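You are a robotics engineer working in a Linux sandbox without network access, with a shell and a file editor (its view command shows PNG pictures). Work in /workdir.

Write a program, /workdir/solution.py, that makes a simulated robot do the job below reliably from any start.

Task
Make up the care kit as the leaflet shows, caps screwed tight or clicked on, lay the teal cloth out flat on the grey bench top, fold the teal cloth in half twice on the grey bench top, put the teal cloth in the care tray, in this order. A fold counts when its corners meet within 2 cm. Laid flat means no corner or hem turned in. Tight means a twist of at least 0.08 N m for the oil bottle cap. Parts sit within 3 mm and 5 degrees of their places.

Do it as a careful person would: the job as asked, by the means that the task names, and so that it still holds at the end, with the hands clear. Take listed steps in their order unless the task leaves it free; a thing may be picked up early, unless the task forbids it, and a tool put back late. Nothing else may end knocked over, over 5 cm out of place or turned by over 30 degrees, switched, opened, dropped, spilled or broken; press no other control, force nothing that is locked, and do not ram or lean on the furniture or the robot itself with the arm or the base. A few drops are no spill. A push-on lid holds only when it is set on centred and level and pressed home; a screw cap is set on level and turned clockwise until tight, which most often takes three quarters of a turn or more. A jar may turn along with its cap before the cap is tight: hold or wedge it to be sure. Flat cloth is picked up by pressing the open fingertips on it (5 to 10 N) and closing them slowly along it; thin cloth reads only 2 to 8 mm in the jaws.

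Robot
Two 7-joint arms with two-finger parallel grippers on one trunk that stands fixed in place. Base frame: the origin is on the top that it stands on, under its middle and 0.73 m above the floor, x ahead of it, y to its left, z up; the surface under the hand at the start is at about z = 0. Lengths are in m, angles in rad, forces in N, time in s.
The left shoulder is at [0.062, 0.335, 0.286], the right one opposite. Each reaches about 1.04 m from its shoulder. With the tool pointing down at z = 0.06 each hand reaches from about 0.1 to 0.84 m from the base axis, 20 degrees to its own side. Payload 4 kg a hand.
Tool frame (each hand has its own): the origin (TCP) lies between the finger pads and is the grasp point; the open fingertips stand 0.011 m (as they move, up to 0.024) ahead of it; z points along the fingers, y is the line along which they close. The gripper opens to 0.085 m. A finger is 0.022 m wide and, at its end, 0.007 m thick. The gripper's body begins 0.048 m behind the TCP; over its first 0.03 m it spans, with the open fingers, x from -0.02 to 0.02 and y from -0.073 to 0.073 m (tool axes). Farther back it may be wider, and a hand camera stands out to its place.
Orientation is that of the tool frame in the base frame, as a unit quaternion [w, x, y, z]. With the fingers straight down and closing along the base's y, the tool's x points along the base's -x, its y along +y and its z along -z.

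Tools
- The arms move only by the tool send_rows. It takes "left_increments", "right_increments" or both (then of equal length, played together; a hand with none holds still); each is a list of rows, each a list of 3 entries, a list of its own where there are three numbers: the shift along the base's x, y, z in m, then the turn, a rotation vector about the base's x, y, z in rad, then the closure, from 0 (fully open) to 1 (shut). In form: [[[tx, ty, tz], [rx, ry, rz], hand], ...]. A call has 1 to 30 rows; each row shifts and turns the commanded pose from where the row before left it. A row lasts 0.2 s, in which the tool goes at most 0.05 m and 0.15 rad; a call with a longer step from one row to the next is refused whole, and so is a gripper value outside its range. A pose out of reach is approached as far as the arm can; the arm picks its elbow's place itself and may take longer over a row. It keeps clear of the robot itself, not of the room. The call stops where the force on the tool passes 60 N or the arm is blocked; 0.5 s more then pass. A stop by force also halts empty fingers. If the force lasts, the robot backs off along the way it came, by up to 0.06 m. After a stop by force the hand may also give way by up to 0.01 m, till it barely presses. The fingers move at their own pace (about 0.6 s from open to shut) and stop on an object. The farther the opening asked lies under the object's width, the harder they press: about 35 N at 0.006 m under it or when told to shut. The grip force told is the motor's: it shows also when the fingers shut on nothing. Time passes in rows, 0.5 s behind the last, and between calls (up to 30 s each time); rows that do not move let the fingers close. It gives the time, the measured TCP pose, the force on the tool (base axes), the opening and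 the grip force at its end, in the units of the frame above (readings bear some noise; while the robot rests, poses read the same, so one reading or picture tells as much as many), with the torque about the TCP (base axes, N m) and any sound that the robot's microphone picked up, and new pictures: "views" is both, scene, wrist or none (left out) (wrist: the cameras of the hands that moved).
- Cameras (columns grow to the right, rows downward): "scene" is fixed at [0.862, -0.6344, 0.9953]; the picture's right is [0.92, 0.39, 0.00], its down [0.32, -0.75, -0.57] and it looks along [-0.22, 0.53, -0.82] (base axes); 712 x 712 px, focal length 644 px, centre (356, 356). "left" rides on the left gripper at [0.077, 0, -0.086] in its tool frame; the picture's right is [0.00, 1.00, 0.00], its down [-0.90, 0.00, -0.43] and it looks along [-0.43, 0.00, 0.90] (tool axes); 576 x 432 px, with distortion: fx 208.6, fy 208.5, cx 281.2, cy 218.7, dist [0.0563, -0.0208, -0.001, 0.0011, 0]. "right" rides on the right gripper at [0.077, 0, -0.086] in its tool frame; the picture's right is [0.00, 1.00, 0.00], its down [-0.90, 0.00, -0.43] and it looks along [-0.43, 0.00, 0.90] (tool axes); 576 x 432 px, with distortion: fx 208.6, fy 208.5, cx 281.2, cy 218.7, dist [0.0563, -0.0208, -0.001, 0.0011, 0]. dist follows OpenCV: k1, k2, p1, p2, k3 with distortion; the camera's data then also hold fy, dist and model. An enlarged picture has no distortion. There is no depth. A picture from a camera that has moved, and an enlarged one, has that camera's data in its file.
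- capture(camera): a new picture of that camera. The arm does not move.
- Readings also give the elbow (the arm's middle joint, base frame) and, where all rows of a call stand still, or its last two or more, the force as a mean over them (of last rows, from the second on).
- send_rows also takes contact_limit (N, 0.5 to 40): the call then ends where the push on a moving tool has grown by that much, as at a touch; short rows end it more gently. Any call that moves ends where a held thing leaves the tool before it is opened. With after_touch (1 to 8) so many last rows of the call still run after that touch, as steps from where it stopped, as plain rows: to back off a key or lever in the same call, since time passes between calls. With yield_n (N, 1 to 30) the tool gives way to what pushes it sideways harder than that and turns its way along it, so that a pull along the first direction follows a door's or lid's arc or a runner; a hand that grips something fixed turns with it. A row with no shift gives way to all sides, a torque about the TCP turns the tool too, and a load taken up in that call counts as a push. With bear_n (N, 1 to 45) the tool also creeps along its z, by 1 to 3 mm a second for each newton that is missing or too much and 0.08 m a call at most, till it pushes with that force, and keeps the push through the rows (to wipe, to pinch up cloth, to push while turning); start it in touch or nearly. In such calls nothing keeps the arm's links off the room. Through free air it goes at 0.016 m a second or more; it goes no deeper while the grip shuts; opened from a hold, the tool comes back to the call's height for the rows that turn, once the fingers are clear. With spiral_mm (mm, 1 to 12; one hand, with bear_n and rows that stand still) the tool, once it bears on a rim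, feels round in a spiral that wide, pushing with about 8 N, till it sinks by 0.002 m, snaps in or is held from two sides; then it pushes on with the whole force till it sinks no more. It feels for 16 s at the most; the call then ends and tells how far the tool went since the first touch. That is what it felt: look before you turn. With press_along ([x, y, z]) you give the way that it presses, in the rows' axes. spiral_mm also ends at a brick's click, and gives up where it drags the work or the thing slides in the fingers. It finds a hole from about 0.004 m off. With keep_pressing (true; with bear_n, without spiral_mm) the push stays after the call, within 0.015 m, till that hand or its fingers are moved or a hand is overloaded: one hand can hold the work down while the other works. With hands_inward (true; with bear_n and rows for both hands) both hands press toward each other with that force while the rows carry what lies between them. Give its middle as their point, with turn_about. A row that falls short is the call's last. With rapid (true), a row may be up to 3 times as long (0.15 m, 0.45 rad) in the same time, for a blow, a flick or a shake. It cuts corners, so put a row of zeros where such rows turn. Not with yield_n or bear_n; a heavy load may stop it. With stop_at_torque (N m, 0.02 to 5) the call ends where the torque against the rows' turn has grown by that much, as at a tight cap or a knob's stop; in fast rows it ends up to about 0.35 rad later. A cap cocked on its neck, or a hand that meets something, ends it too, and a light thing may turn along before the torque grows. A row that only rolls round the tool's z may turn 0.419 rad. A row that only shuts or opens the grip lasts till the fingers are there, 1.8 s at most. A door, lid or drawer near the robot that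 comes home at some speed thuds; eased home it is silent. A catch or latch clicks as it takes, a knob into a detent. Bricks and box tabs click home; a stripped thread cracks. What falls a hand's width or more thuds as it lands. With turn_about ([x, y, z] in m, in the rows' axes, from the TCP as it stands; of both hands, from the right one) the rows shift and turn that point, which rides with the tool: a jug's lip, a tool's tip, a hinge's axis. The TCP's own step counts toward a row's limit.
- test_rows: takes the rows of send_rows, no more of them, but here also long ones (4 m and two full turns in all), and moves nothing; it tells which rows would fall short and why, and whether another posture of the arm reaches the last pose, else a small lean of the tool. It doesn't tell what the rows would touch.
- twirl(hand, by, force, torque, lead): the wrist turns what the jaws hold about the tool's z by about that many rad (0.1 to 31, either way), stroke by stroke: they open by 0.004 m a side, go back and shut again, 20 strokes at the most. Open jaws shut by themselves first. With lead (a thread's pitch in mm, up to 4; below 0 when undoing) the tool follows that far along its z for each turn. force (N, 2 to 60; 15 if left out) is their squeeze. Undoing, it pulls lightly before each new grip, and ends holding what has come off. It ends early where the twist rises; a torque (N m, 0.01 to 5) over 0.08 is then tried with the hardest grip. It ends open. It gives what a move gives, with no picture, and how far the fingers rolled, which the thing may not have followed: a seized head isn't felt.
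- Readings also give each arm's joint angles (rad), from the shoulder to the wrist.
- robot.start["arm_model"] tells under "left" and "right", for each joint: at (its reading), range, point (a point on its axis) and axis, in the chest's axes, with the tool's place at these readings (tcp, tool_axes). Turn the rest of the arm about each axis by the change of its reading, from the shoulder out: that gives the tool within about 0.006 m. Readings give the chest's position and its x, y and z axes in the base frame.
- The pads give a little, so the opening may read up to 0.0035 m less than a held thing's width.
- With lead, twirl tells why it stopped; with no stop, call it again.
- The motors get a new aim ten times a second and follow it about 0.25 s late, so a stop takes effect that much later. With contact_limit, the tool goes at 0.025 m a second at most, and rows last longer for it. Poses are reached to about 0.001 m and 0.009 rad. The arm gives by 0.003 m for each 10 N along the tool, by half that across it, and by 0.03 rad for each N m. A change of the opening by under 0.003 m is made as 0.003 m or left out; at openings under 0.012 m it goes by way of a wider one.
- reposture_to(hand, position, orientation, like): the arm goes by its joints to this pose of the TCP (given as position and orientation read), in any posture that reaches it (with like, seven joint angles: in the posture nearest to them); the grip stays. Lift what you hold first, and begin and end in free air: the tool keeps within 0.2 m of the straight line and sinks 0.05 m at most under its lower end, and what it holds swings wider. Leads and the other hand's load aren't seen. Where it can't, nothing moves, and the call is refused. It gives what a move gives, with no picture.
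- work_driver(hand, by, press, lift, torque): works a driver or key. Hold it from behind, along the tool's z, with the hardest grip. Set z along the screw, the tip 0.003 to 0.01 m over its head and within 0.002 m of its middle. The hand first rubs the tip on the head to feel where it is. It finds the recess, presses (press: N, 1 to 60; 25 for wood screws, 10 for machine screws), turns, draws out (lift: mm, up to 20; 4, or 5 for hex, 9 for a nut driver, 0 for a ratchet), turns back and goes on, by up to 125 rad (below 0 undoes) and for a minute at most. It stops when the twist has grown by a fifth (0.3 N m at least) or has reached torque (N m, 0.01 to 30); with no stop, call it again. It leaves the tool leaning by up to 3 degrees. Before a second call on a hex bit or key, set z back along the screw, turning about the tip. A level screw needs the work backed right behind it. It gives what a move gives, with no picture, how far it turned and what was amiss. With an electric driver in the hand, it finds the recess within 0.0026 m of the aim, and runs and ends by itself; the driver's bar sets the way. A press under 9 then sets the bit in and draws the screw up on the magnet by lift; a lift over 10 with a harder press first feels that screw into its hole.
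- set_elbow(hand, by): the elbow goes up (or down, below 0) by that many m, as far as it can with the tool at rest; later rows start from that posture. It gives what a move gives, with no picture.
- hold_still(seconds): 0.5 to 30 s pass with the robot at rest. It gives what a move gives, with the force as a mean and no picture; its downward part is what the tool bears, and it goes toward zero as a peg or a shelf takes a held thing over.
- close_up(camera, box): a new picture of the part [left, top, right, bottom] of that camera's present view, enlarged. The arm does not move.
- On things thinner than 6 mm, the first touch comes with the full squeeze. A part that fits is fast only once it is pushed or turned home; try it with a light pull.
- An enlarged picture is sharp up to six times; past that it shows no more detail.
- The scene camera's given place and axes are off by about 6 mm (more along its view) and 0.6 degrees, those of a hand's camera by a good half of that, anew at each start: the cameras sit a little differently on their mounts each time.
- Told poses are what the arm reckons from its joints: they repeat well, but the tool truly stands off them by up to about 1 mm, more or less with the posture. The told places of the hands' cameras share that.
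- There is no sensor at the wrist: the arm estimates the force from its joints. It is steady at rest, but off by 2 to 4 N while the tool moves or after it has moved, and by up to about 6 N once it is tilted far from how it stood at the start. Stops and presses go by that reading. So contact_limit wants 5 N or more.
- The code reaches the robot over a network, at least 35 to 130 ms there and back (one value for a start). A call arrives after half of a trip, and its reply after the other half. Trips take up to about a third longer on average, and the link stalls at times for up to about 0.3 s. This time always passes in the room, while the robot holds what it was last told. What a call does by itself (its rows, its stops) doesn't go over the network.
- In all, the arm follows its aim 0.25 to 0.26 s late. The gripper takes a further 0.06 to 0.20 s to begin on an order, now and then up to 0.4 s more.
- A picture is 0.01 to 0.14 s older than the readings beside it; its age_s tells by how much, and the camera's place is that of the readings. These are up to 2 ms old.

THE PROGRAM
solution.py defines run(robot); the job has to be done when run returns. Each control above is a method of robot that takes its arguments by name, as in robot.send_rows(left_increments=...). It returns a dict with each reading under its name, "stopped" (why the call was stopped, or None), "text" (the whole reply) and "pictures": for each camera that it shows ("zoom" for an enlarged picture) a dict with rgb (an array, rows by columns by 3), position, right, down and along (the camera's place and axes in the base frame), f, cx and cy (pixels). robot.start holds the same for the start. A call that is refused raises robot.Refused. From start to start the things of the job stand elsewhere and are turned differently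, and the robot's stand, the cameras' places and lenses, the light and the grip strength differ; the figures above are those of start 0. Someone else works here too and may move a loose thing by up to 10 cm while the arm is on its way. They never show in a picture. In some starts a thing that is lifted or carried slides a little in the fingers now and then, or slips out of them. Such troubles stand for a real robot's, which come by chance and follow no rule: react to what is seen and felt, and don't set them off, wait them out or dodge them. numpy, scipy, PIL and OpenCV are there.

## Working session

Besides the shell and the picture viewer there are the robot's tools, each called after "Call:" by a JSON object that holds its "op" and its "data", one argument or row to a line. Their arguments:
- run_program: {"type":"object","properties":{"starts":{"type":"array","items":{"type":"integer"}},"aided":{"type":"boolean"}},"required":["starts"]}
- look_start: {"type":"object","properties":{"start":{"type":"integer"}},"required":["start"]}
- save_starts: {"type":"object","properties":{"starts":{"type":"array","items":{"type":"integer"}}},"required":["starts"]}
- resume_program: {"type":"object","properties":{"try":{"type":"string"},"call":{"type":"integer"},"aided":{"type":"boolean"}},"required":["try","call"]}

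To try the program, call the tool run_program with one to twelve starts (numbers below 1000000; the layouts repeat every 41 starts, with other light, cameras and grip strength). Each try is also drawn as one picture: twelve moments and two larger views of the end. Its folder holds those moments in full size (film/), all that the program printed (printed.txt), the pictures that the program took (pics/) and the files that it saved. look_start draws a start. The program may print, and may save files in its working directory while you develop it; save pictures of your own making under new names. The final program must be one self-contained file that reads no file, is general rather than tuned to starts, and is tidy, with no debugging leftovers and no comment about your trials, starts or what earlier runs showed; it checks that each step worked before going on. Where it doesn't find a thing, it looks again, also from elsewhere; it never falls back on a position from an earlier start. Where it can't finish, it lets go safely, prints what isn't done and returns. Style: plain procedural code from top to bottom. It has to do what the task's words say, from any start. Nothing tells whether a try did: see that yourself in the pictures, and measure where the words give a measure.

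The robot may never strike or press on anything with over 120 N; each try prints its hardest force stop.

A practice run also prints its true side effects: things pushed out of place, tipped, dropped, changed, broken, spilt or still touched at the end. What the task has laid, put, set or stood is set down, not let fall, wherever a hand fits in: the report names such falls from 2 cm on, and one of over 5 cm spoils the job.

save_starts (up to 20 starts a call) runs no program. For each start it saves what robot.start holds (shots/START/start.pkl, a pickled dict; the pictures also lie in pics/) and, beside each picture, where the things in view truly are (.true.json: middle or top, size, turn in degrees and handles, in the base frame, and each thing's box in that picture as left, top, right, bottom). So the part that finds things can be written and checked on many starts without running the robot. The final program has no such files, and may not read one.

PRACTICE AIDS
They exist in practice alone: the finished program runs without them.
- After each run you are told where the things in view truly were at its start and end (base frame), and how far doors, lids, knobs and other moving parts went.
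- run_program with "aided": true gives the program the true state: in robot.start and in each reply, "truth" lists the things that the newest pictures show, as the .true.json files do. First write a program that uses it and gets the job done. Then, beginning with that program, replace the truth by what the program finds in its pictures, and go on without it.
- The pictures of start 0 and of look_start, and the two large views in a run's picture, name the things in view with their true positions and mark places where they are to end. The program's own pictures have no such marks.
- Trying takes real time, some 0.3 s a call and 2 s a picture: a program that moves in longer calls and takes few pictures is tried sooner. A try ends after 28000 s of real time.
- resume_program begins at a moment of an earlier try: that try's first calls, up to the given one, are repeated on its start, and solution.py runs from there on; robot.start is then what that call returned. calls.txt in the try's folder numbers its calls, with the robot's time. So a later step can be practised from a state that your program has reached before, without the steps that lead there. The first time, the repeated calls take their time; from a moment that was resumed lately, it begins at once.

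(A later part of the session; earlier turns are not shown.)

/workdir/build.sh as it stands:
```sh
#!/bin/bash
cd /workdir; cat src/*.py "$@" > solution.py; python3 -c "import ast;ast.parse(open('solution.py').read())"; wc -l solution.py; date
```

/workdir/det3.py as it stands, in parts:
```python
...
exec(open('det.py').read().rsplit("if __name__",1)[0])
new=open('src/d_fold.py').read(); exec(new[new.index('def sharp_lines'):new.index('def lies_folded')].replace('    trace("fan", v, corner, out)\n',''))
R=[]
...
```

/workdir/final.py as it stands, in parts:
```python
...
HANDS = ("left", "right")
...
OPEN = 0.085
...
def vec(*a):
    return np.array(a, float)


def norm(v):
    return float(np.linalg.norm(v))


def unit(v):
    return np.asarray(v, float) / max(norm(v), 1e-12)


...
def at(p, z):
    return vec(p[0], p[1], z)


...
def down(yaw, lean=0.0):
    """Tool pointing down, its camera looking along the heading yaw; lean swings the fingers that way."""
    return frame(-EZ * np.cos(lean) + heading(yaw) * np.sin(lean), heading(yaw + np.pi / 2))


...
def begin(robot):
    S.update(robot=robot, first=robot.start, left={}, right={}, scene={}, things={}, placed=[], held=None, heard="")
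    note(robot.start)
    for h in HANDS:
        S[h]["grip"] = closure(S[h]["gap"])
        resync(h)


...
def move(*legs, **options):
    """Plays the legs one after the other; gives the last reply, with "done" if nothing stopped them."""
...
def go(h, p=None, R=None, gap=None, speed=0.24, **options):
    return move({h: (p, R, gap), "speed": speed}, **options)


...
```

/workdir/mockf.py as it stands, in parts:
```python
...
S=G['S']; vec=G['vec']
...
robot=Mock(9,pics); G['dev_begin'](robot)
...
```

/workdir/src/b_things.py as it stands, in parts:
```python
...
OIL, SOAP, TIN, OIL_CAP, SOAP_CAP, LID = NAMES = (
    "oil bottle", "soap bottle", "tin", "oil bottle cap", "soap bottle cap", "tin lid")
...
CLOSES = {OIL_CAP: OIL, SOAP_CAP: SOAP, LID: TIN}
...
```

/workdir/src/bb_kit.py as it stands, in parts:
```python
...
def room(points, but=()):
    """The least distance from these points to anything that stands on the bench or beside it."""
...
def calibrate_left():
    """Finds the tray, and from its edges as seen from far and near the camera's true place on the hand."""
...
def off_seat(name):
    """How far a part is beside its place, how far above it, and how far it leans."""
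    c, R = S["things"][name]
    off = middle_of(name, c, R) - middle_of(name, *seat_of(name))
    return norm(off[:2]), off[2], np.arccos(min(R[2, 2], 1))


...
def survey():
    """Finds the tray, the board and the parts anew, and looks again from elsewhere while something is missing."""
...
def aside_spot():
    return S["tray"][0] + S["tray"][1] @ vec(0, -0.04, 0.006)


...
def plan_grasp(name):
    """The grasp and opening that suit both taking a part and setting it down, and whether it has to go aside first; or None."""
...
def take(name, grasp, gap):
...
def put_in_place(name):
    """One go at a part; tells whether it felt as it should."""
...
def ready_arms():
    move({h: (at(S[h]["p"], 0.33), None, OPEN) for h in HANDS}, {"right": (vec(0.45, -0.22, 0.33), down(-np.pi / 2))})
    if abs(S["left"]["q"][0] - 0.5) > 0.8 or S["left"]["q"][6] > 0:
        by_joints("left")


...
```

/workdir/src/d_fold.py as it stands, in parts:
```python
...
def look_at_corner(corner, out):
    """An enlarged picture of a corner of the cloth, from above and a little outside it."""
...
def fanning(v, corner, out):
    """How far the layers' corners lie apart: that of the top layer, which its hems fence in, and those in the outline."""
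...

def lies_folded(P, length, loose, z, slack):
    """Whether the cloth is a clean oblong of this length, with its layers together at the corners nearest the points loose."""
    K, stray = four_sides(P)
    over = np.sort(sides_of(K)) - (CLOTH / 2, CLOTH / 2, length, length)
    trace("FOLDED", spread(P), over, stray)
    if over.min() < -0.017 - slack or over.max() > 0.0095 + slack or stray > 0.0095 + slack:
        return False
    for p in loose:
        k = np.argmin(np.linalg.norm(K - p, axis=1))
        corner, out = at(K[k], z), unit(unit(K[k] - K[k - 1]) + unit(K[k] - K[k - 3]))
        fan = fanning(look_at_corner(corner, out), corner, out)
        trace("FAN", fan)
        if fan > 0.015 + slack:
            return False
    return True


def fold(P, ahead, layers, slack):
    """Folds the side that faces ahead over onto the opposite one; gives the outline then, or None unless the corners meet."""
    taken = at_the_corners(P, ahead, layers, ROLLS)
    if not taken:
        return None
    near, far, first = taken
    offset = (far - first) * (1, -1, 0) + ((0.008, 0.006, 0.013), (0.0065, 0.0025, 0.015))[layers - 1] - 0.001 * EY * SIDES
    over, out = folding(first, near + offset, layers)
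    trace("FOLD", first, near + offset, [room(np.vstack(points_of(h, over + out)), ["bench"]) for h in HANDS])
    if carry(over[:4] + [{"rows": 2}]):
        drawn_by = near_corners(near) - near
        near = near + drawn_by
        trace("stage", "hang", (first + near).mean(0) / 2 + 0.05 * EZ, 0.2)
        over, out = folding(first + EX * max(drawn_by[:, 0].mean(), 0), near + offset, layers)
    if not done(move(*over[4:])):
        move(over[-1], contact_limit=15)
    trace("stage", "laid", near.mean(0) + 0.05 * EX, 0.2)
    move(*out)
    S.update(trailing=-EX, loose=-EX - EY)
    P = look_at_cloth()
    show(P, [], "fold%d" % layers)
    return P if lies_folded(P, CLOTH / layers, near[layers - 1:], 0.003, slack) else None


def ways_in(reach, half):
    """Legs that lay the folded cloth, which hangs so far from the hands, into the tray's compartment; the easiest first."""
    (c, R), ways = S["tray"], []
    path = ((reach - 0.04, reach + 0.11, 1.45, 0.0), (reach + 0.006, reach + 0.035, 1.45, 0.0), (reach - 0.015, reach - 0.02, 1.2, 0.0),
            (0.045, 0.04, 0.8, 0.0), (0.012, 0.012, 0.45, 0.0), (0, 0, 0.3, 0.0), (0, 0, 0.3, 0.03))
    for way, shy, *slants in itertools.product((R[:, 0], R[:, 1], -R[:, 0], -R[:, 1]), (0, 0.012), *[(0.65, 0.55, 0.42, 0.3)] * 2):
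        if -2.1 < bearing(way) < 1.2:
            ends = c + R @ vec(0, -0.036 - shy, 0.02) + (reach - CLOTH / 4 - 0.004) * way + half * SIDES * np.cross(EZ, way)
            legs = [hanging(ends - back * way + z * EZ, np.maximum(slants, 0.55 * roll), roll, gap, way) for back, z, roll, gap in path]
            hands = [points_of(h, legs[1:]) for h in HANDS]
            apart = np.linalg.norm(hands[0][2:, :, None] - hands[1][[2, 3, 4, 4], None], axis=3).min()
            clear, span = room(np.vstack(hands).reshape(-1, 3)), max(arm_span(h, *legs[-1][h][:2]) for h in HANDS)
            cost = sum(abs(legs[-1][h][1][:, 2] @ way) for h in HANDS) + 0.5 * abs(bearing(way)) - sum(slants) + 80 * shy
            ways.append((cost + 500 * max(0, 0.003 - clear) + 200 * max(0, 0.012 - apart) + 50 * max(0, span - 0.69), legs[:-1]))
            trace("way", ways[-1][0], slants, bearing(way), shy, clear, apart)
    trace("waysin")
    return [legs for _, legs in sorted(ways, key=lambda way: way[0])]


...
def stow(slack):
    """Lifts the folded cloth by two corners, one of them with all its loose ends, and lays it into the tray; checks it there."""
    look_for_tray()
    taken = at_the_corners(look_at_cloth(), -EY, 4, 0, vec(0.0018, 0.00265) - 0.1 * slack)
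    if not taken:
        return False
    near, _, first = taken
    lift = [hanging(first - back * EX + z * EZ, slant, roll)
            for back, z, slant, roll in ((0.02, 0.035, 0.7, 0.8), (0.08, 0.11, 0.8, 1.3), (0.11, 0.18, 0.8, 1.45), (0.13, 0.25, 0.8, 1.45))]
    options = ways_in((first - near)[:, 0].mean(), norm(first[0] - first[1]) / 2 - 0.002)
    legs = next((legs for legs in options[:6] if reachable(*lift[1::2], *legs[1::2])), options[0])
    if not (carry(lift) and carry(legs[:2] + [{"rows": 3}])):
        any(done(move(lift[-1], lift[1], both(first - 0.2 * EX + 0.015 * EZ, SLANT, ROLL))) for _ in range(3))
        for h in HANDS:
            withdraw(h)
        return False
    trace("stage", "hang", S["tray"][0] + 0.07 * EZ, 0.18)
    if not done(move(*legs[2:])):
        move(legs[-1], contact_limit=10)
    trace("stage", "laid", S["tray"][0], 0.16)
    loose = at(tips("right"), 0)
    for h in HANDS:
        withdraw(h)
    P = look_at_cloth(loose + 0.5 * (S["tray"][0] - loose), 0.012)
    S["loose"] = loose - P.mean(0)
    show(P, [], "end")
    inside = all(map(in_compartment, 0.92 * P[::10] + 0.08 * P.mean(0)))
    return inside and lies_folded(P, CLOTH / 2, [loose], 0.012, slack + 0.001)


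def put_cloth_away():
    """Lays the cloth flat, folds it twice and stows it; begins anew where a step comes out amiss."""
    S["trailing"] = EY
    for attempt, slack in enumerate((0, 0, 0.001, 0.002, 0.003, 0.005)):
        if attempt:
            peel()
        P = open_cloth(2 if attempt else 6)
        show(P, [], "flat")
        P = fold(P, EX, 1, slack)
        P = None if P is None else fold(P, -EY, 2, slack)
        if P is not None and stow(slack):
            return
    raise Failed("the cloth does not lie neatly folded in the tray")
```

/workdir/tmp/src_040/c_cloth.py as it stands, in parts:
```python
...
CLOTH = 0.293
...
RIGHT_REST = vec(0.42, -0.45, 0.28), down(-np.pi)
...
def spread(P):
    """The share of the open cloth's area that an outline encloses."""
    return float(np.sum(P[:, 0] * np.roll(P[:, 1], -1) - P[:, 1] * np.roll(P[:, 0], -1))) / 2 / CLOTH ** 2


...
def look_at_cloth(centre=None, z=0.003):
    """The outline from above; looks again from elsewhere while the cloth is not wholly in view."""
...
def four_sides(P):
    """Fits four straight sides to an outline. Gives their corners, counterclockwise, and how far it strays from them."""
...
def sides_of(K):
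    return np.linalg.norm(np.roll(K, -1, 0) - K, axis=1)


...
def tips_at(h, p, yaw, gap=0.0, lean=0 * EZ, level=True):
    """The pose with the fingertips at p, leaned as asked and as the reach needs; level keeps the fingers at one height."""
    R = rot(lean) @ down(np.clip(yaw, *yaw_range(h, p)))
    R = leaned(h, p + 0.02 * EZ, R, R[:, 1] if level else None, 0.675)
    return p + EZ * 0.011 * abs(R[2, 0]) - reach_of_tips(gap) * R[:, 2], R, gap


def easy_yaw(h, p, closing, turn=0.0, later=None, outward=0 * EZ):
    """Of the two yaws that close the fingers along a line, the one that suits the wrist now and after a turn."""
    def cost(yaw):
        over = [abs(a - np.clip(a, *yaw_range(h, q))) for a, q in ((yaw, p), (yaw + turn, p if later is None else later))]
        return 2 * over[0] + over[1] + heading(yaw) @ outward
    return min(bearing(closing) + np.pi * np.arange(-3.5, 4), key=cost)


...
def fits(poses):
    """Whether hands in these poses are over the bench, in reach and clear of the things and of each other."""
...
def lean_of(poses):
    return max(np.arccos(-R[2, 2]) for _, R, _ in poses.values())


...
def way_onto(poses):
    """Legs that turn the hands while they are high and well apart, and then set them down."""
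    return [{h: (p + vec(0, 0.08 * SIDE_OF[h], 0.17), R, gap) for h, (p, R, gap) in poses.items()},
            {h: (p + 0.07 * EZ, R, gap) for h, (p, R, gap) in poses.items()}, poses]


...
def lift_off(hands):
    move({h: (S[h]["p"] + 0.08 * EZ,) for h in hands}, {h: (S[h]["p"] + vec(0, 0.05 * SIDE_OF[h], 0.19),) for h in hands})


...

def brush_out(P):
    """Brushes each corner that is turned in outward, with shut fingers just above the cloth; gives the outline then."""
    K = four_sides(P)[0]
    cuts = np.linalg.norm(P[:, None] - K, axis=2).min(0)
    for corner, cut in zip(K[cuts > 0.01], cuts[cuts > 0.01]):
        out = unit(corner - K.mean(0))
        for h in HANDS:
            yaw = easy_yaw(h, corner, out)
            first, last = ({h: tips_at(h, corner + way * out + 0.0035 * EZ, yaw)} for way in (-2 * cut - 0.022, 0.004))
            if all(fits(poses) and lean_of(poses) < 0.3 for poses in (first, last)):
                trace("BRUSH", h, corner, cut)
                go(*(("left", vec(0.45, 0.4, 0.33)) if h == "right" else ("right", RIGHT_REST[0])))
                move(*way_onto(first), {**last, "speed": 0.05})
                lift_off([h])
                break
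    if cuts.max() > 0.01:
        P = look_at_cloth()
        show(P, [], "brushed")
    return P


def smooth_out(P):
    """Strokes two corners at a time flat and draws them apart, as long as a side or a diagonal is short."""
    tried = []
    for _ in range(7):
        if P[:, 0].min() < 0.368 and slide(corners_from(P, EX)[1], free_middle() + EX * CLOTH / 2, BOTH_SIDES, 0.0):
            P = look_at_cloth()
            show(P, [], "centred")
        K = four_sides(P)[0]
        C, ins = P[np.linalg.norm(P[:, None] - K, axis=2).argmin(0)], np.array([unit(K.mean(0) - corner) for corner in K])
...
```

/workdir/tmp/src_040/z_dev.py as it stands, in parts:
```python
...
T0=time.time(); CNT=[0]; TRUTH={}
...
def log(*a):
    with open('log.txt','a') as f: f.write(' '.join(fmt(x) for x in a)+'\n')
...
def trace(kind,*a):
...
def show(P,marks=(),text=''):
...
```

```bash
cd /workdir && python3 - <<'E'
import re
p='src/c_cloth.py'; s=open(p).read()
old=s[s.index('def brush_out(P):'):s.index('def smooth_out(P):')]
new='''def brush(corner, out, run_up, z):
    """Brushes out over a corner with shut fingers, their tips at the height z."""
    for h in HANDS:
        yaw = easy_yaw(h, corner, out)
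        first, last = ({h: tips_at(h, at(corner + way * out, z), yaw)} for way in (-run_up, 0.004))
        if all(fits(poses) and lean_of(poses) < 0.3 for poses in (first, last)):
            trace("BRUSH", h, corner, run_up, z)
            go(*(("left", vec(0.45, 0.4, 0.33)) if h == "right" else ("right", RIGHT_REST[0])))
            move(*way_onto(first), {**last, "speed": 0.05})
            lift_off([h])
            return


def brush_out(P):
    """Brushes out each corner of the open cloth that is turned in; gives the outline then."""
    K = four_sides(P)[0]
    cuts = np.linalg.norm(P[:, None] - K, axis=2).min(0)
    for corner, cut in zip(K[cuts > 0.01], cuts[cuts > 0.01]):
        brush(corner, unit(corner - K.mean(0)), 2 * cut + 0.022, 0.0035)
    if cuts.max() > 0.01:
        P = look_at_cloth()
        show(P, [], "brushed")
    return P


'''
s=s.replace(old,new); open(p,'w').write(s)

p='src/d_fold.py'; s=open(p).read()
old=s[s.index('def lies_folded('):s.index('def fold(P')]
new='''def is_oblong(P, length, slack):
    """Whether the outline is a clean oblong of this length and half the cloth's width."""
    K, stray = four_sides(P)
    over = np.sort(sides_of(K)) - (CLOTH / 2, CLOTH / 2, length, length)
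    trace("FOLDED", spread(P), over, stray)
    return -0.02 - slack < over.min() and over.max() < 0.0095 + slack and stray < 0.013 + slack


def fanned(P, loose, z, slack):
    """Those of the corners nearest the points loose at which the layers don't meet, each with the way out from it."""
    K, found = four_sides(P)[0], []
    for p in loose:
        k = np.argmin(np.linalg.norm(K - p, axis=1))
        corner, out = at(K[k], z), unit(unit(K[k] - K[k - 1]) + unit(K[k] - K[k - 3]))
        fan = fanning(look_at_corner(corner, out), corner, out)
        trace("FAN", fan)
        if fan > 0.015 + slack:
            found.append((corner, out))
    return found


def neatened(loose, layers, slack):
    """The outline of the cloth just folded into so many layers, or None unless its corners meet, after a brush if need be."""
    for brushed in (False, True):
        P = look_at_cloth()
        show(P, [], "fold%d" % (layers // 2))
        if not is_oblong(P, 2 * CLOTH / layers, slack):
            break
        corners = fanned(P, loose, 0.003, slack)
        if not corners:
            return P
        if not brushed:
            for corner, out in corners:
                brush(corner, out, 0.048, 0.002 + 0.0017 * layers)
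    return None


'''
s=s.replace(old,new)
old=s[s.index('    P = look_at_cloth()\n    show(P, [], "fold%d" % layers)'):s.index('def ways_in(')]
s=s.replace(old,'    return neatened(near[layers - 1:], 2 * layers, slack)\n\n\n')
s=s.replace('return inside and lies_folded(P, CLOTH / 2, [loose], 0.012, slack + 0.001)','return inside and is_oblong(P, CLOTH / 2, slack + 0.001) and not fanned(P, [loose], 0.012, slack + 0.001)')
s=s.replace('(0, 0, 0.001, 0.002, 0.003, 0.005)','(0, 0, 0, 0.001, 0.002, 0.003, 0.005)')
open(p,'w').write(s)
E
grep -n "arccos" src/*.py; cat src/bb_kit.py
```

```text
src/bb_kit.py:124:    return norm(off[:2]), off[2], np.arccos(min(R[2, 2], 1))
src/bb_kit.py:235:        tilt = np.arccos(min(-axes[2, 2], 1))
src/bb_kit.py:265:            trace("PLAN", name, _, np.degrees(np.arccos(-grasp[1][2, 2])), gap, aside, axes[:, 2], np.degrees(yaw_of(axes)))
src/c_cloth.py:191:    return max(np.arccos(-R[2, 2]) for _, R, _ in poses.values())
src/z_dev.py:37:            log('found',n,a[1],middle_of(n,c,R),'tilt %.1f yaw %.0f'%(np.degrees(np.arccos(min(1,R[2,2]))),np.degrees(bearing(R[:,0]))),*(('err',np.round(1000*(middle_of(n,c,R)-t['centre']),1),t['tilt'],t['yaw']) if t else ()))


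# ---------------------------------------------------------------- keeping clear

LOW = {OIL: 0.056, SOAP: 0.046, TIN: 0.0205, OIL_CAP: 0.003, SOAP_CAP: 0.004, LID: 0.0025}
BITE_OF = {OIL: 0.012, SOAP: 0.012, TIN: 0.007, OIL_CAP: 0.007, SOAP_CAP: 0.007, LID: 0.006}
BEARS_AT = {OIL: 0.006, SOAP: 0.006, TIN: 0.006, OIL_CAP: 0.0085, SOAP_CAP: 0.005, LID: 0.005}


def hand_points(gap):
    """Points on the fingers, the gripper's body, its camera and the wrist, in the tool's frame."""
    tip, half = reach_of_tips(gap), gap / 2
    fingers = [(x, s * (half + y), tip - back)
               for back, wide, thick in ((0, 0.011, 0.007), (0.012, 0.011, 0.012), (0.024, 0.011, 0.014), (0.036, 0.014, 0.024),
                                         (0.048, 0.02, 0.034))
               for x in (-wide, 0, wide) for y in (0, thick) for s in (-1, 1)]
    body = [(x, y, z) for x in (-0.02, 0.02) for y in np.linspace(-0.073, 0.073, 9) for z in (-0.048, -0.075)]
    camera = block((55, 80, 102), (-17, 17), (-73, -110)), block((50, 78), (-48, -16, 16, 48), (-130, -170))
    wrist = rings((-80, 43), (-130, 47), (-190, 48), (-250, 48), (-320, 60))[::4]
    return np.vstack([fingers, body, *camera, wrist])


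def off_box(points, c, R, low, high):
    q = (points - c) @ R
    out = np.maximum(vec(*low) - q, q - vec(*high))
    return np.linalg.norm(np.maximum(out, 0), axis=-1) + np.minimum(out.max(-1), 0)


def room(points, but=()):
    """The least distance from these points to anything that stands on the bench or beside it."""
    level = np.eye(3)
    boxes = [(0 * EZ, level, (0, 0.4, 0), (0.367, 0.77, 0.062)), (0 * EZ, level, (0, 0.42, 0), (0.345, 0.75, 0.13)),
             (vec(0.358, 0, 0), rot(-0.63 * EY), (-0.1, -0.11, 0), (0, 0.38, 0.34)),
             (0 * EZ, level, (0.69, 0.65, 0.28), (0.9, 0.9, 0.34))]
    if "board" in S and "board" not in but:
        boxes.append((*S["board"], (-0.125, -0.065, 0), (0.125, 0.065, 0.008)))
    if "tray" not in but:
        boxes += [(*S["tray"], low / 1000, high / 1000) for low, high in (
            (vec(-99, 59, 0), vec(99, 135, 24.4)), (vec(-99, -135, 0), vec(99, 59, 6)), (vec(-99, -135, 0), vec(-93, 59, 30)),
            (vec(93, -135, 0), vec(99, 59, 30)), (vec(-99, -135, 0), vec(99, -129, 30)))]
    gaps = [off_box(points, *box).min() for box in boxes] + [points[..., 2].min() + 0.004 * ("bench" in but)]
    for name, (c, R) in S["things"].items():
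        if name not in but:
            q, r = (points - c) @ R, RADIUS[name]
            if name != OIL:
                q = np.stack([np.hypot(q[..., 0], q[..., 1]), 0 * q[..., 0], q[..., 2]], -1)
            gaps.append(off_box(q, 0 * EZ, level, (-r, -r, 0), (r, r, HEIGHT[name])).min())
    return min(gaps)


def strain(h, p, R):
    """0 for a pose that is easy to reach, 1 at the edge of the reach."""
    span = arm_span(h, p, R)
    return max(0, (span - 0.66) / 0.055, (0.36 - span) / 0.07) ** 2


def travel(p, R, gap=None):
    """Takes the left hand to a pose by the lowest way that passes clear, going round things while it carries a part."""
    start, R0, load = S["left"]["aim"], S["left"]["aim_R"], S["held"]
    points, stops = hand_points(max(S["left"]["gap"], gap or 0)), []
    if load:
        points = np.vstack([points, S["grip"][0] + np.vstack(PIECES[load])[::3] @ S["grip"][1].T])
        stops = [c + far * heading(a) for c, far in ((p, 0.08), ((start + p) / 2, 0.09)) for a in np.arange(8) * np.pi / 4]
        stops = [q for q in stops if 0.41 < q[0] < 0.68 and (in_compartment(q) or S["tray"][0][1] < q[1] < 0.66)]
    rolling, ways = 0.3 * roll_along("left", [(p, R)])[1][0], []
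    for z, stop, turn_at in itertools.product(np.arange(min(start[2], p[2]), 0.33, 0.012), [p] + stops, (1, 3)):
        high = max(z, p[2])
        corners = np.array([start, at(start, max(z, start[2])), at(stop, high if stop is p else z), at(stop, high), at(p, high), p])
        lengths = np.linalg.norm(np.diff(corners, axis=0), axis=1)
        lengths[turn_at] = max(lengths[turn_at], rolling)
        ways.append((lengths @ (corners[1:, 2] + corners[:-1, 2]), corners[1:], [R0] * turn_at + [R] * (5 - turn_at)))
    for _, corners, axes in sorted(ways, key=lambda way: way[0]):
        legs = [{"left": (q, leaned("left", q, A) if q[2] > p[2] else A, gap), "speed": 0.18} for q, A in zip(corners, axes)]
        swept = rows_for(legs[:1] + [dict(leg, speed=0.08) for leg in legs[1:4]])["left"][len(rows_for(legs[:1])["left"]) - 1:]
        if room(np.array([q + points @ A.T for q, A, _ in swept]), [load]) > 0.011:
            break
    trace("WAY", corners[:4])
    return done(move(*[part for leg in legs for part in (leg, {})][:-1]))


# ---------------------------------------------------------------- looking for the parts

def look_round(h, centre, stations, radius):
    """Pictures of a spot from places round it, taken in the order that suits the wrist."""
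    if abs(wrap(yaw_of(S[h]["R"]) - stations[-1][3])) < abs(wrap(yaw_of(S[h]["R"]) - stations[0][3])):
        stations = stations[::-1]
    views = []
    if S[h]["p"][2] < 0.2:
        go(h, at(S[h]["p"], 0.22), down(yaw_of(S[h]["R"])) if S[h]["p"][2] > 0.12 else None)
    for x, y, z, yaw in stations:
        p = hand_for_eye(centre + vec(x, y, z), down(yaw))
        go(h, p, leaned(h, p, down(yaw)), None if S["held"] else OPEN)
        views.append(snap(h, centre, radius, 0.0))
    return views


def look_over_goods(shift):
    stations = ((-0.1, 0, 0.4, 0), (-0.02, 0.15, 0.4, -np.pi / 2), (0.07, 0, 0.4, -np.pi), (-0.02, -0.16, 0.4, -1.5 * np.pi))
    return look_round("left", GOODS + shift * EY, stations, 0.28)


def calibrate_left():
    """Finds the tray, and from its edges as seen from far and near the camera's true place on the hand."""
    for shift in (0, -0.16, 0.08):
        views = look_over_goods(shift)
        set_white(views)
        if find_tray(views, np.zeros(6)):
            near = [(*(0.04 * heading(yaw))[:2], 0.22, yaw) for yaw in (-0.25 * np.pi, -0.75 * np.pi, -1.25 * np.pi)]
            views += look_round("left", S["tray"][0], near, 0.18)
            if keep_tray(*fit_tray(*S["tray"], views, S["left"]["mount"])):
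                return
    raise Failed("the tray was not found")


def look_for_tray():
    if not any(find_tray(look_over_goods(shift)) for shift in (0, -0.16, 0.08)):
        raise Failed("the tray was not found")


def off_seat(name):
    """How far a part is beside its place, how far above it, and how far it leans."""
    c, R = S["things"][name]
    off = middle_of(name, c, R) - middle_of(name, *seat_of(name))
    return norm(off[:2]), off[2], np.arccos(min(R[2, 2], 1))


def is_home(name):
    beside, above, lean = off_seat(name)
    return beside < 0.003 and abs(above) < 0.002 and lean < 0.08 + 0.06 * (name in CLOSES)


def survey():
    """Finds the tray, the board and the parts anew, and looks again from elsewhere while something is missing."""
    missing = ["tray"]
    for shift in (0, 0.08, -0.16, -0.4):
        views = look_over_goods(shift)
        if "tray" in missing:
            if not find_tray(views):
                continue
            board = rectangle(views, "board", 0.008)
            if board:
                S["board"] = board[0], rot(EZ * board[1])
            missing = [LID, OIL_CAP, SOAP_CAP, OIL, TIN, SOAP]
        for name in missing:
            capped = any(CLOSES.get(cap) == name and off_seat(cap)[0] < 0.015 for cap in S["things"])
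            if not (capped and name in S["placed"]):
                find_part(name, views)
        missing = [name for name in missing if name not in S["things"]]
        if not missing:
            break
    trace("survey")
    if missing:
        raise Failed("not found: " + ", ".join(missing))
    S["placed"] = [name for name in S["placed"] if is_home(name)]


def follow(name):
    """Looks whether a loose part is still where it was, and takes its place anew from close by."""
    c, R = S["things"][name]
    v = snap("left", middle_of(name, c, R), 0.5 * np.hypot(HEIGHT[name], 2 * RADIUS[name]) + 0.012)
    upright = R[2, 2] > 0.9999
    loose = (0.004, 0.004, 1e-4, 1e-3, 1e-3, 0.1) if upright else (0.001, 0.001, 0.001, 0.01, 0.01, 0.02)
    c1, R1, merit = fit_part(name, c, R, [v], (0.004, 0.003, 0.002, 0.001, 0.001), loose)
    trace("FOLLOW", name, merit, 1000 * (c1 - c), np.degrees(rotvec(R1 @ R.T)))
    S["things"][name] = c1, R1
    return merit > 0.7


# ---------------------------------------------------------------- making up the kit

def grasp_on(name, side, lean, low, short=0.0, off=0.0):
    """The tool's pose in a part's own frame; short and off shift it back and sideways."""
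    R = down(side, lean)
    hold = low + BITE_OF[name] * np.cos(lean) + 0.011 * abs(np.sin(lean))
    bite = BITE_OF[name]
    if abs(lean) > 1:
        hold, bite = (low - 0.008 if name in (OIL, SOAP) else HEIGHT[name] / 2), 0.007
    return hold * EZ + R @ vec(off, 0, bite - short - reach_of_tips(2 * RADIUS[name])), R


def tool_for(c, R):
    """The tool's pose that brings the part in the hand to the pose c, R."""
    axes = R @ S["grip"][1].T
    return c - axes @ S["grip"][0], axes


def aside_spot():
    return S["tray"][0] + S["tray"][1] @ vec(0, -0.04, 0.006)


def stance_for(grasp):
    """How a part in this grasp can be set aside: upright, upside down or on its side."""
    way = grasp[1][:, 2]
    if not -0.6 < way[2] < 0.8:
        return rot(EX * np.pi * (way[2] > 0))
    up = -unit(at(way, 0))
    return np.array([-EZ, np.cross(up, -EZ), up])


def ways_to_set(name, grasp, aside, before=()):
    """Poses for a part held in this grasp, on its seat or aside in the tray's compartment, the easiest first."""
    points, ways = grasp[0] + hand_points(2 * RADIUS[name] + 0.008) @ grasp[1].T, []
    stance = stance_for(grasp) if aside else np.eye(3)
    lying, upended = abs(stance[2, 2]) < 0.5, stance[2, 2] < -0.5
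    for yaw in np.arange(0, 2 * np.pi, np.pi / 2 if name == OIL and not aside else np.pi / 12):
        c, R = seat_of(name)[0], S["tray"][1] @ rot(EZ * yaw) @ stance
        if aside:
            c = aside_spot() + EZ * (RADIUS[name] if lying else HEIGHT[name] / 2) - R[:, 2] * HEIGHT[name] / 2
        p, axes = c + R @ grasp[0], R @ grasp[1]
        clear = room(c + points @ R.T, (name, "tray", CLOSES.get(name)))
        most, turns = roll_along("left", [*before, (p, axes)])
        cost = 3 * strain("left", p + 0.035 * EZ, axes) + 300 * max(0, 0.012 - clear) + 0.06 * sum(turns) + 2 * max(0, most - 2.6)
        if lying:
            cost += 7 + 3 * strain("left", c + 0.04 * (EZ + R[:, 2]), frame(-R[:, 2] - EZ, np.cross(R[:, 2], EZ)))
        elif aside:
            cost += 2 + 10 * upended
        elif name in CLOSES:
            cost += 0.5 * (axes[:, 1] @ S["tray"][1][:, 0]) ** 2 + 20 * max(0, 0.9 + axes[2, 2])
        else:
            cost += 0.9 * min(1, 3 * abs(np.sin(yaw) if name == OIL else wrap(yaw)))
        ways.append((cost, c, R))
    return sorted(ways, key=lambda way: way[0])


def ways_to_take(name):
    """Grasps that keep clear of all else, each with its cost and the opening to come in with."""
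    c, R = S["things"][name]
    width, ways = 2 * RADIUS[name], []
    mine = [name, CLOSES.get(name)] if off_seat(name)[0] < 0.02 else [name]
    sides = np.arange(4) * np.pi / 2 if name == OIL else bearing(np.cross(R[2], EZ)) + np.arange(24) * np.pi / 12
    lows = (LOW[name], LOW[name] - 0.02) if name in (OIL, SOAP) else (LOW[name],)
    leans = np.radians([*range(-48, 49, 12), 90, -90, 132, -132, *range(156, 205, 12)])
    for lean, side, low in itertools.product(leans, sides, lows):
        axes = R @ down(side, lean)
        tilt = np.arccos(min(-axes[2, 2], 1))
        if tilt > 0.96 or (low < LOW[name] and abs(lean) < 0.8):
            continue
        for short, slack, off in (*itertools.product((0, 0.003), (0.02, 0.009), [0]), (0.003, 0.009, 0.006), (0.003, 0.009, -0.006)):
            grasp = grasp_on(name, side, lean, low, short, off)
            p = c + R @ grasp[0]
            points = p + np.vstack([hand_points(width + slack), hand_points(width)[:60]]) @ axes.T
            clear = min(room(points, (*mine, "bench", "board")), room(points - 0.04 * axes[:, 2], mine), room(points, mine) + 0.004)
            if clear > 0.001:
                cost = min(lean ** 2 + 1.2 * abs(lean), 1.7) + 0.7 * tilt ** 2 + 0.7 * axes[2, 1] ** 2 + 150 * short + 400 * abs(off)
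                cost += 3 * strain("left", p - 0.06 * axes[:, 2], axes) + 500 * max(0, 0.006 - clear) + 20 * max(0, 0.02 - clear)
                ways.append((cost + 20 * (LOW[name] - low + 0.02 - slack), grasp, width + slack))
            if clear > 0.005:
                break
    return sorted(ways, key=lambda way: way[0])


def plan_grasp(name):
    """The grasp and opening that suit both taking a part and setting it down, and whether it has to go aside first; or None."""
    c, R = S["things"][name]
    plans = []
    for cost, grasp, gap in ways_to_take(name):
        if len(plans) > 8 and cost > min(plan[0] for plan in plans):
            break
        pose = c + R @ grasp[0], R @ grasp[1]
        for aside in (False, True) if grasp[1][2, 2] < -0.6 else (True,):
            futile = (aside and abs(R[2, 2] - stance_for(grasp)[2, 2]) < 0.05) * 0.3 / (0.015 + norm((c - aside_spot())[:2]))
            plans.append((cost + futile + ways_to_set(name, grasp, aside, [pose])[0][0], grasp, gap, aside, pose))
    for _, grasp, gap, aside, (p, axes) in sorted(plans, key=lambda plan: plan[0])[:8]:
        if reachable({"left": (p - 0.06 * axes[:, 2], axes)}, {"left": (p,)}):
            trace("PLAN", name, _, np.degrees(np.arccos(-grasp[1][2, 2])), gap, aside, axes[:, 2], np.degrees(yaw_of(axes)))
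            return grasp, gap, aside
    return None


def draw_out(name):
    """Presses the shut fingertips on a part that no grasp fits round, and draws it to where there is more room."""
    c, R = S["things"][name]
    points = c + np.vstack(PIECES[name]) @ R.T
    top = at(middle_of(name, c, R), points[:, 2].max())

    def trouble(shift):
        S["things"][name] = c + shift, R
        if room(np.array([points + t * shift + 0.004 * EZ for t in (0.25, 0.5, 0.75, 1)]), [name]) < -0.002:
            return np.inf
        return min([50] + [way[0] for way in ways_to_take(name)])

    def awkwardness(axes):
        p = top - reach_of_tips(0) * axes[:, 2]
        clear = room(np.array([p + t * shift + hand_points(0) @ axes.T for t in (0, 0.5, 1)]), [name])
        return 500 * max(0, 0.004 - clear) + 3 * axes[2, 2] + 3 * strain("left", p, axes) + max(roll_along("left", [(p, axes)])[0], 2.6)

    shift = min((0.045 * heading(a) for a in np.arange(12) * np.pi / 6), key=trouble)
    S["things"][name] = c, R
    axes = min((down(yaw, lean) for yaw in np.arange(16) * np.pi / 8 for lean in (0, 0.3, -0.3)), key=awkwardness)
    p = top - reach_of_tips(0) * axes[:, 2]
    trace("DRAW", name, shift, axes[:, 2], np.degrees(yaw_of(axes)), awkwardness(axes))
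    if awkwardness(axes) < 4 and travel(p + 0.02 * EZ, axes, 0.0):
        go("left", p - 0.004 * EZ, contact_limit=5)
        move({"left": (S["left"]["p"] + shift,), "speed": 0.04}, bear_n=5, press_along=[0, 0, -1])
        go("left", S["left"]["p"] + 0.06 * EZ, speed=0.1)


def holding(name):
    return abs(S["left"]["gap"] - 2 * RADIUS[name] + 0.002) < 0.005


def let_go(name, by=0.075):
    """Opens the left hand a little and draws it back along its fingers."""
    go("left", gap=2 * RADIUS[name] + 0.01)
    go("left", S["left"]["p"] - by * S["left"]["R"][:, 2], speed=0.15)
    S["held"] = None


def take(name, grasp, gap):
    depth = ((np.vstack(PIECES[name]) - grasp[0]) @ -grasp[1][:, 2]).max()
    for back in (depth + 0.085, depth + 0.04, 0):
        c, R = S["things"][name]
        axes = R @ grasp[1]
        p = c + R @ grasp[0] - back * axes[:, 2]
        if back > depth + 0.05:
            arrived = travel(p, leaned("left", p, axes), gap)
        else:
            arrived = done(go("left", p, axes, speed=0.15 if back else 0.1))
        if not arrived or (back and not follow(name)):
            go("left", S["left"]["p"] - 0.05 * S["left"]["R"][:, 2])
            return False
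    go("left", gap=0.0)
    trace("GRIP", name, S["left"]["gap"], S["left"]["force"])
    if not holding(name):
        let_go(name)
        return False
    p, axes = S["left"]["p"], S["left"]["R"]
    own = frame(axes.T @ R[:, 2] * (1, 0, 1), grasp[1][1])
    height = (p - c) @ R[:, 2]
    S["grip"] = axes.T @ (c + R[:, 2] * height - p) * (1, 0, 1) - own[:, 2] * height, own
    S["held"] = name
    del S["things"][name]
    return True


def in_hand():
    return S["left"]["p"] + S["left"]["R"] @ S["grip"][0], S["left"]["R"] @ S["grip"][1]


def check_grip(name):
    """Looks how the part sits in the fingers, and tells whether it was seen. Only a clear slide changes more than its sideways place."""
    c, R = in_hand()
    v = snap("left", middle_of(name, c, R), 0.5 * np.hypot(HEIGHT[name], 2 * RADIUS[name]) + 0.012)
    across = abs(R.T @ S["left"]["R"][:, 1]) * (1, 1, 0)
    fine = (0.003, 0.002, 0.001, 0.0007)
    near = fit_part(name, c, R, [v], (0.004, *fine), (0.003, 0.003, 0.0003, 1e-5, 1e-5, 0.005))
    loose = (*(0.008 - 0.006 * across), *(0.005 + 0.15 * across))
    free = max((fit_part(name, c - drop * EZ, R, [v], (0.006, 0.004, *fine), loose) for drop in (0, 0.006, 0.012)), key=lambda t: t[2])
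    shift = norm(middle_of(name, *free[:2]) - middle_of(name, *near[:2]))
    tilt = HEIGHT[name] * norm(free[1][:, 2] - R[:, 2])
    slid = free[2] > near[2] + 0.2 and max(shift, tilt) > 0.003
    trace("INHAND", name, near[2], 1000 * (near[0] - c), free[2], 1000 * (free[0] - c), np.degrees(rotvec(free[1] @ R.T)), slid)
    c, R, _ = free if slid else near
    trace("img", "hand", drawn(v, name, c, R))
    S["grip"] = S["left"]["R"].T @ (c - S["left"]["p"]), S["left"]["R"].T @ R
    return max(near[2], free[2]) > 0.35


def steer(c, R):
    """Brings the part in the hand to a pose, making up for what the arm falls short by."""
    p, axes = tool_for(c, R)
    left = S["left"]
    go("left", left["aim"] + p - left["p"], axes @ left["R"].T @ left["aim_R"], speed=0.1)


def best_way(name, aside):
    return ways_to_set(name, (-S["grip"][1].T @ S["grip"][0], S["grip"][1].T), aside)[0][1:]


def set_aside(name):
    """Sets the part in the hand down in the tray's compartment, from where it can be taken anew."""
    c, R = best_way(name, True)
    if travel(*tool_for(c + 0.035 * EZ, R)):
        go("left", S["left"]["aim"] - 0.045 * EZ, contact_limit=6)
    S["things"][name] = in_hand()
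    let_go(name)


def push_down(force, rows=8, **options):
    """Pushes straight down with a force for a while, and eases off again."""
    move({"left": (), "rows": rows}, bear_n=force, press_along=[0, 0, -1], **options)
    go("left", S["left"]["p"] + EZ * 0.00025 * max(S["left"]["force"][2], 0))
    resync("left")


def clicked():
    return "snap" in S["heard"] or "click" in S["heard"]


def set_in(name, first_go):
    """Carries the part in the hand to its place and lowers it till it bears; tells whether it went in."""
    own = S["tray"][1].T @ best_way(name, False)[1]
    depth = SUNK.get(name, RIM - 0.006)

    def above(height):
        return seat_of(name)[0] + EZ * (depth + height), S["tray"][1] @ own

    def went_in():
        trace("DEPTH", name, 1000 * (in_hand()[0] - seat_of(name)[0]))
        return in_hand()[0][2] - seat_of(name)[0][2] < BEARS_AT[name] or clicked()

    if not (travel(*tool_for(*above(0.018))) and holding(name) and check_grip(name)):
        return False
    S["things"][name] = in_hand()
    v = snap("left", at(seat_of(name)[0], RIM), 0.11, 0.0)
    seen = keep_tray(*fit(tray_edges, *S["tray"], [v], (0.004, 0.003, 0.002, 0.001, 0.0007), (0.005, 0.005, 0.0003, 1e-4, 1e-4, 0.03)))
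    del S["things"][name]
    if first_go and not seen:
        look_for_tray()
        return False
    for height in (0.005, 0.003):
        steer(*above(height))
    trace("AIM", 1000 * (in_hand()[0] - above(height)[0]), np.degrees(rotvec(in_hand()[1] @ above(0)[1].T)))
    S["heard"] = ""
    go("left", S["left"]["aim"] - EZ * (depth + 0.006), contact_limit=8)
    if holding(name) and not went_in():
        push_down(10, 2, spiral_mm=2.5)
    if holding(name) and not went_in():
        go("left", S["left"]["p"] + 0.02 * EZ, speed=0.1)
        return False
    return holding(name)


def press_home(name):
    """Presses a cap that sits on its container home with the shut fingertips."""
    top = seat_of(name)[0] + EZ * (HEIGHT[name] + reach_of_tips(0))
    if not travel(top + 0.015 * EZ, down(yaw_of(S["left"]["R"])), 0.0):
        return False
    S["heard"] = ""
    go("left", top - 0.004 * EZ, contact_limit=6)
    for force in (20, 36):
        if not clicked():
            push_down(force)
    height = S["left"]["p"][2] - top[2]
    trace("PRESS", name, clicked(), 1000 * height)
    go("left", S["left"]["p"] + 0.04 * EZ)
    return clicked() or height < 0.001


def screw_tight():
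    """Takes the oil bottle's cap from straight above and turns it till the twist rises."""
    cap = middle_of(OIL_CAP, *S["things"][OIL_CAP])
    p = cap + EZ * (grasp_on(OIL_CAP, 0, 0, LOW[OIL_CAP])[0][2] - HEIGHT[OIL_CAP] / 2)
    R, gap = down(yaw_of(S["left"]["R"])), 2 * RADIUS[OIL_CAP] + 0.01
    if norm(S["left"]["p"] - p) > 0.03 and not travel(p + 0.04 * EZ, R, gap):
        return False
    go("left", p, R, gap, speed=0.1)
    to_go = 2 * np.pi * off_seat(OIL_CAP)[1] / 0.003
    for by in (float(np.clip(to_go, 1.5, 11.5)), 1.5, 1.5, 1.5, 1.5, 1.5):
        reply = note(S["robot"].twirl(hand="left", by=by, force=20, torque=0.13, lead=3))
        resync("left")
        S["left"]["grip"] = closure(S["left"]["gap"])
        trace("TWIRL", reply["fingers rolled"], reply["stopped"], S["left"]["p"])
        if reply["stopped"]:
            break
    let_go(OIL_CAP)
    return "twist" in (reply["stopped"] or "")


def put_in_place(name):
    """One go at a part; tells whether it felt as it should."""
    beside, above, lean = off_seat(name)
    if name in CLOSES and beside < 0.003 and above < BEARS_AT[name] and lean < 0.14:
        return screw_tight() if name == OIL_CAP else press_home(name)
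    plan = plan_grasp(name)
    if plan is None:
        draw_out(name)
        return False
    grasp, gap, aside = plan
    if not take(name, grasp, gap):
        return False
    if aside or not any(holding(name) and set_in(name, k == 0) for k in range(3)):
        set_aside(name) if holding(name) else let_go(name)
        return False
    S["things"][name] = in_hand()
    if name == OIL_CAP:
        S["things"][name] = at(seat_of(name)[0], min(in_hand()[0][2], seat_of(name)[0][2] + 0.006)), seat_of(name)[1]
        go("left", gap=2 * RADIUS[name] + 0.01)
        return screw_tight()
    if name in CLOSES and not clicked():
        push_down(17)
    let_go(name)
    return name not in CLOSES or clicked() or press_home(name)


def by_joints(h):
    """Takes an arm by its joints to an easy posture on its own side."""
    x, y, z, w = Rotation.from_matrix(down(-np.pi)).as_quat()
    with suppress(S["robot"].Refused):
        note(S["robot"].reposture_to(hand=h, position=[0.5, 0.42 * SIDE_OF[h], 0.33], orientation=[w, x, y, z],
                                     like=[0.4, 0.4, 0.5, 1.5, -0.2, 1.3, 0.3]))
    resync(h)


def ready_arms():
    move({h: (at(S[h]["p"], 0.33), None, OPEN) for h in HANDS}, {"right": (vec(0.45, -0.22, 0.33), down(-np.pi / 2))})
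    if abs(S["left"]["q"][0] - 0.5) > 0.8 or S["left"]["q"][6] > 0:
        by_joints("left")


def make_kit():
    """Stands the containers in their pockets and closes them; each part counts once it is both felt and seen home."""
    calibrate_left()
    for _ in range(24):
        survey()
        todo = [name for name in (TIN, OIL, SOAP, OIL_CAP, SOAP_CAP, LID) if name not in S["placed"]]
        if not todo:
            return
        if put_in_place(todo[0]):
            S["placed"].append(todo[0])
    raise Failed("not in place: " + ", ".join(todo))
```

```bash
cd /workdir && sed -i 's/return norm(off\[:2\]), off\[2\], np.arccos(min(R\[2, 2\], 1))/return norm(off[:2]), off[2], np.arccos(np.clip(R[2, 2], -1, 1))/; s/tilt = np.arccos(min(-axes\[2, 2\], 1))/tilt = np.arccos(np.clip(-axes[2, 2], -1, 1))/' src/bb_kit.py && ls exp* 2>/dev/null; cat > exp_drop.py <<'E'

def run(robot):
    begin(robot); trace('begin',robot)
    sid=S['sid']; rng=np.random.default_rng(sid+7)
    full = sid in (25,28)
    order=(TIN, OIL, SOAP, OIL_CAP, SOAP_CAP, LID) if full else [(TIN,LID),(OIL,OIL_CAP),(SOAP,SOAP_CAP)][sid%3]
    drops=0 if full else 3
    try:
        ready_arms(); calibrate_left()
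        for _ in range(24):
            if time.time()-T0>1050: log('WALL'); break
            survey()
            todo=[n for n in order if n not in S['placed']]
            log('TODO',todo,time.time()-T0)
            if not todo: log('ALLHOME'); break
            name=todo[0]
            if name in CLOSES and drops and S['things'][name][1][2,2]>0.9 and off_seat(name)[0]>0.02:
                plan=plan_grasp(name)
                if plan and take(name,plan[0],plan[1]):
                    drops-=1
                    where=S['tray'][0]+S['tray'][1]@vec(rng.uniform(-.06,.06),rng.uniform(-.1,.04),0) if sid%2 else vec(rng.uniform(.42,.6),rng.uniform(.3,.6),0)
                    if room(np.array([at(where,.012)]),['bench','board','tray'])<0.02: where=aside_spot()
                    go('left',at(S['left']['p'],.2))
                    R=down(-np.pi/2*1.0,rng.uniform(.7,1.1)) 
                    go('left',at(where,.2),down(-np.pi/2)); go('left',at(where,.17),R)
                    go('left',gap=OPEN); S['held']=None; log('DROPPED',name,where)
                    go('left',at(where,.25),down(-np.pi/2))
                continue
            if name in CLOSES and S['things'][name][1][2,2]<0.9: drops=0
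            if put_in_place(name): S['placed'].append(name)
    except (Failed, robot.Refused) as f:
        log('FAILED',f)
    trace('finish')
E
./build.sh && python3 mockf.py 1.57 0.54 0.28 2>&1 | tail -5; ./build.sh exp_drop.py
```

```text
c1.py
c10.py
c2.py
c3.py
c4.py
c5.py
c6.py
c7.py
c8.py
c9.py
cl.py
e1.py
e2.py
f1.py
f2.py
f3.py
f4.py
f5.py
g1.py
k1.py
k2.py
k3.py
k4.py
mv.py
t1.py
2273 solution.py
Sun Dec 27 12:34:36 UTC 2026
Traceback (most recent call last):
  File "/workdir/mockf.py", line 27, in <module>
    G['open_cloth']=lambda n: rect(m,.293,.293,0.05); G['find_tray']=lambda v: True; S['force_at']=None; lf=G['lies_folded']; G['lies_folded']=lambda *a: lf(*a) or True; G['near_corners']=lambda n:n
                                                                                                            ~^^^^^^^^^^^^^^^
KeyError: 'lies_folded'
2306 solution.py
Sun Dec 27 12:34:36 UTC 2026
```

```bash
cd /workdir && cat mockf.py; ./build.sh >/dev/null; sed -i "s/lf=G\['lies_folded'\]; G\['lies_folded'\]=lambda \*a: lf(\*a) or True;/lf=G['is_oblong']; G['is_oblong']=lambda *a: lf(*a) or True; fn=G['fanning']; FC=[0]; G['fanning']=lambda *a: (FC.__setitem__(0,FC[0]+1), 0.03 if FC[0] in (1,2,5) else 0.005)[1];/" mockf.py; python3 mockf.py 1.57 0.54 0.28 2>&1 | tail -25; ./build.sh exp_drop.py
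```

```text
import sys,os,glob,numpy as np,time
from mock import *
Mock.set_elbow=lambda s,**o: dict(s.r)
src=open('/workdir/solution.py').read()
os.makedirs('tmp/mock',exist_ok=True); os.system('rm -f tmp/mock/*'); os.chdir('tmp/mock')
G={}; exec(compile(src,'solution.py','exec'),G)
S=G['S']; vec=G['vec']
pics=[f for f in sorted(glob.glob('/workdir/runs/026_start7/v*.pkl')) if pickle.load(open(f,'rb'))['camera']!='scene'][7:]
robot=Mock(9,pics); G['dev_begin'](robot)
S['tray']=(vec(float(sys.argv[2]),float(sys.argv[3]),0),G['rot'](vec(0,0,float(sys.argv[1]))))
S['things']={n:G['seat_of'](n) for n in G['NAMES']}
S['left']['white']=np.array([120,120,120.]); S['trailing']=G['EY']
v=G['snap']('left',vec(.5,0,0),.3,0.0); G['set_white']([v]); robot.k=0
S['sid']=7; S['dbg']=v
for a in sys.argv[4:]: k,x=a.split('='); G['T'][k]=float(x)
t=time.time()
def rect(c,a,b,yaw):
    K=[c+G['rot'](vec(0,0,yaw))@vec(x*a/2,y*b/2,0) for x,y in((1,1),(-1,1),(-1,-1),(1,-1))]
    return np.vstack([np.linspace(p,q,int(np.linalg.norm(q-p)*1000),endpoint=False) for p,q in zip(K,K[1:]+K[:1])])
m=G['free_middle'](); EX,EY,EZ=np.eye(3); y=G['left_limit'](); print('left limit',y,'middle',m,time.time()-t)
G['TRUTH'].setdefault('teal cloth',dict(own_corners=[[.77,0,-.01]]*4,lies_open=1,top_z=0))
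seq=[rect(vec(.61,y-.147,0),.293,.293,.01),rect(vec(.54,y-.147,0),.148,.293,.02),rect(vec(.546,y-.074,0),.293,.148,.02),rect(vec(.611,y-.074,0),.293,.148,.02),rect(vec(.54,y-.074,0),.148,.148,.02),rect(vec(.54,y-.074,0),.148,.148,.02),rect(vec(.686,y-.074,0),.148,.148,.02),*[rect(S['tray'][0]-.036*S['tray'][1][:,1],.148,.148,float(sys.argv[1]))]*2]
look=G['look_at_cloth']
def fake(*a):
    look(); return seq.pop(0)
G['look_at_cloth']=fake
G['open_cloth']=lambda n: rect(m,.293,.293,0.05); G['find_tray']=lambda v: True; S['force_at']=None; lf=G['lies_folded']; G['lies_folded']=lambda *a: lf(*a) or True; G['near_corners']=lambda n:n
G['put_cloth_away'](); print(time.time()-t)
os.system('grep -E "^(SLIDE|CLAMP|FOLD |STOW|WAYSIN|PAT|FOLDED|OVER|GAPS)" log.txt | cut -c1-300')
for P,l in ((rect(S['tray'][0]-.036*S['tray'][1][:,1],.148,.148,float(sys.argv[1])),EX-EY),(rect(vec(.54,y-.147,0),.148,.293,.02),-EX-EY),(rect(vec(.54,y-.074,0),.148,.148,.02),-EX-EY),(rect(vec(.686,y-.074,0),.148,.148,.02),EX-EY)):
    seq.append(P); S['loose']=l; open('log.txt','w'); G['peel'](); os.system('grep -E "^(PEEL|GAPS|  mv)" log.txt | cut -c1-170 | head -12')
left limit 0.06 middle [ 0.548 -0.03   0.   ] 0.07686829566955566
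Traceback (most recent call last):
  File "/workdir/mockf.py", line 28, in <module>
    G['put_cloth_away'](); print(time.time()-t)
    ~~~~~~~~~~~~~~~~~~~^^
  File "solution.py", line 2145, in put_cloth_away
    P = fold(P, EX, 1, slack)
  File "solution.py", line 2055, in fold
    taken = at_the_corners(P, ahead, layers, ROLLS)
  File "solution.py", line 1942, in at_the_corners
    corners = over_the_edge(P, ahead, layers, lengths)
  File "solution.py", line 1895, in over_the_edge
    P, ahead = look_at_cloth(goal - EX * lengths.mean() / 2), EX
               ~~~~~~~~~~~~~^^^^^^^^^^^^^^^^^^^^^^^^^^^^^^^^
  File "/workdir/mockf.py", line 25, in fake
    look(); return seq.pop(0)
                   ~~~~~~~^^^
IndexError: pop from empty list
2306 solution.py
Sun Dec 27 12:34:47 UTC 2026
```

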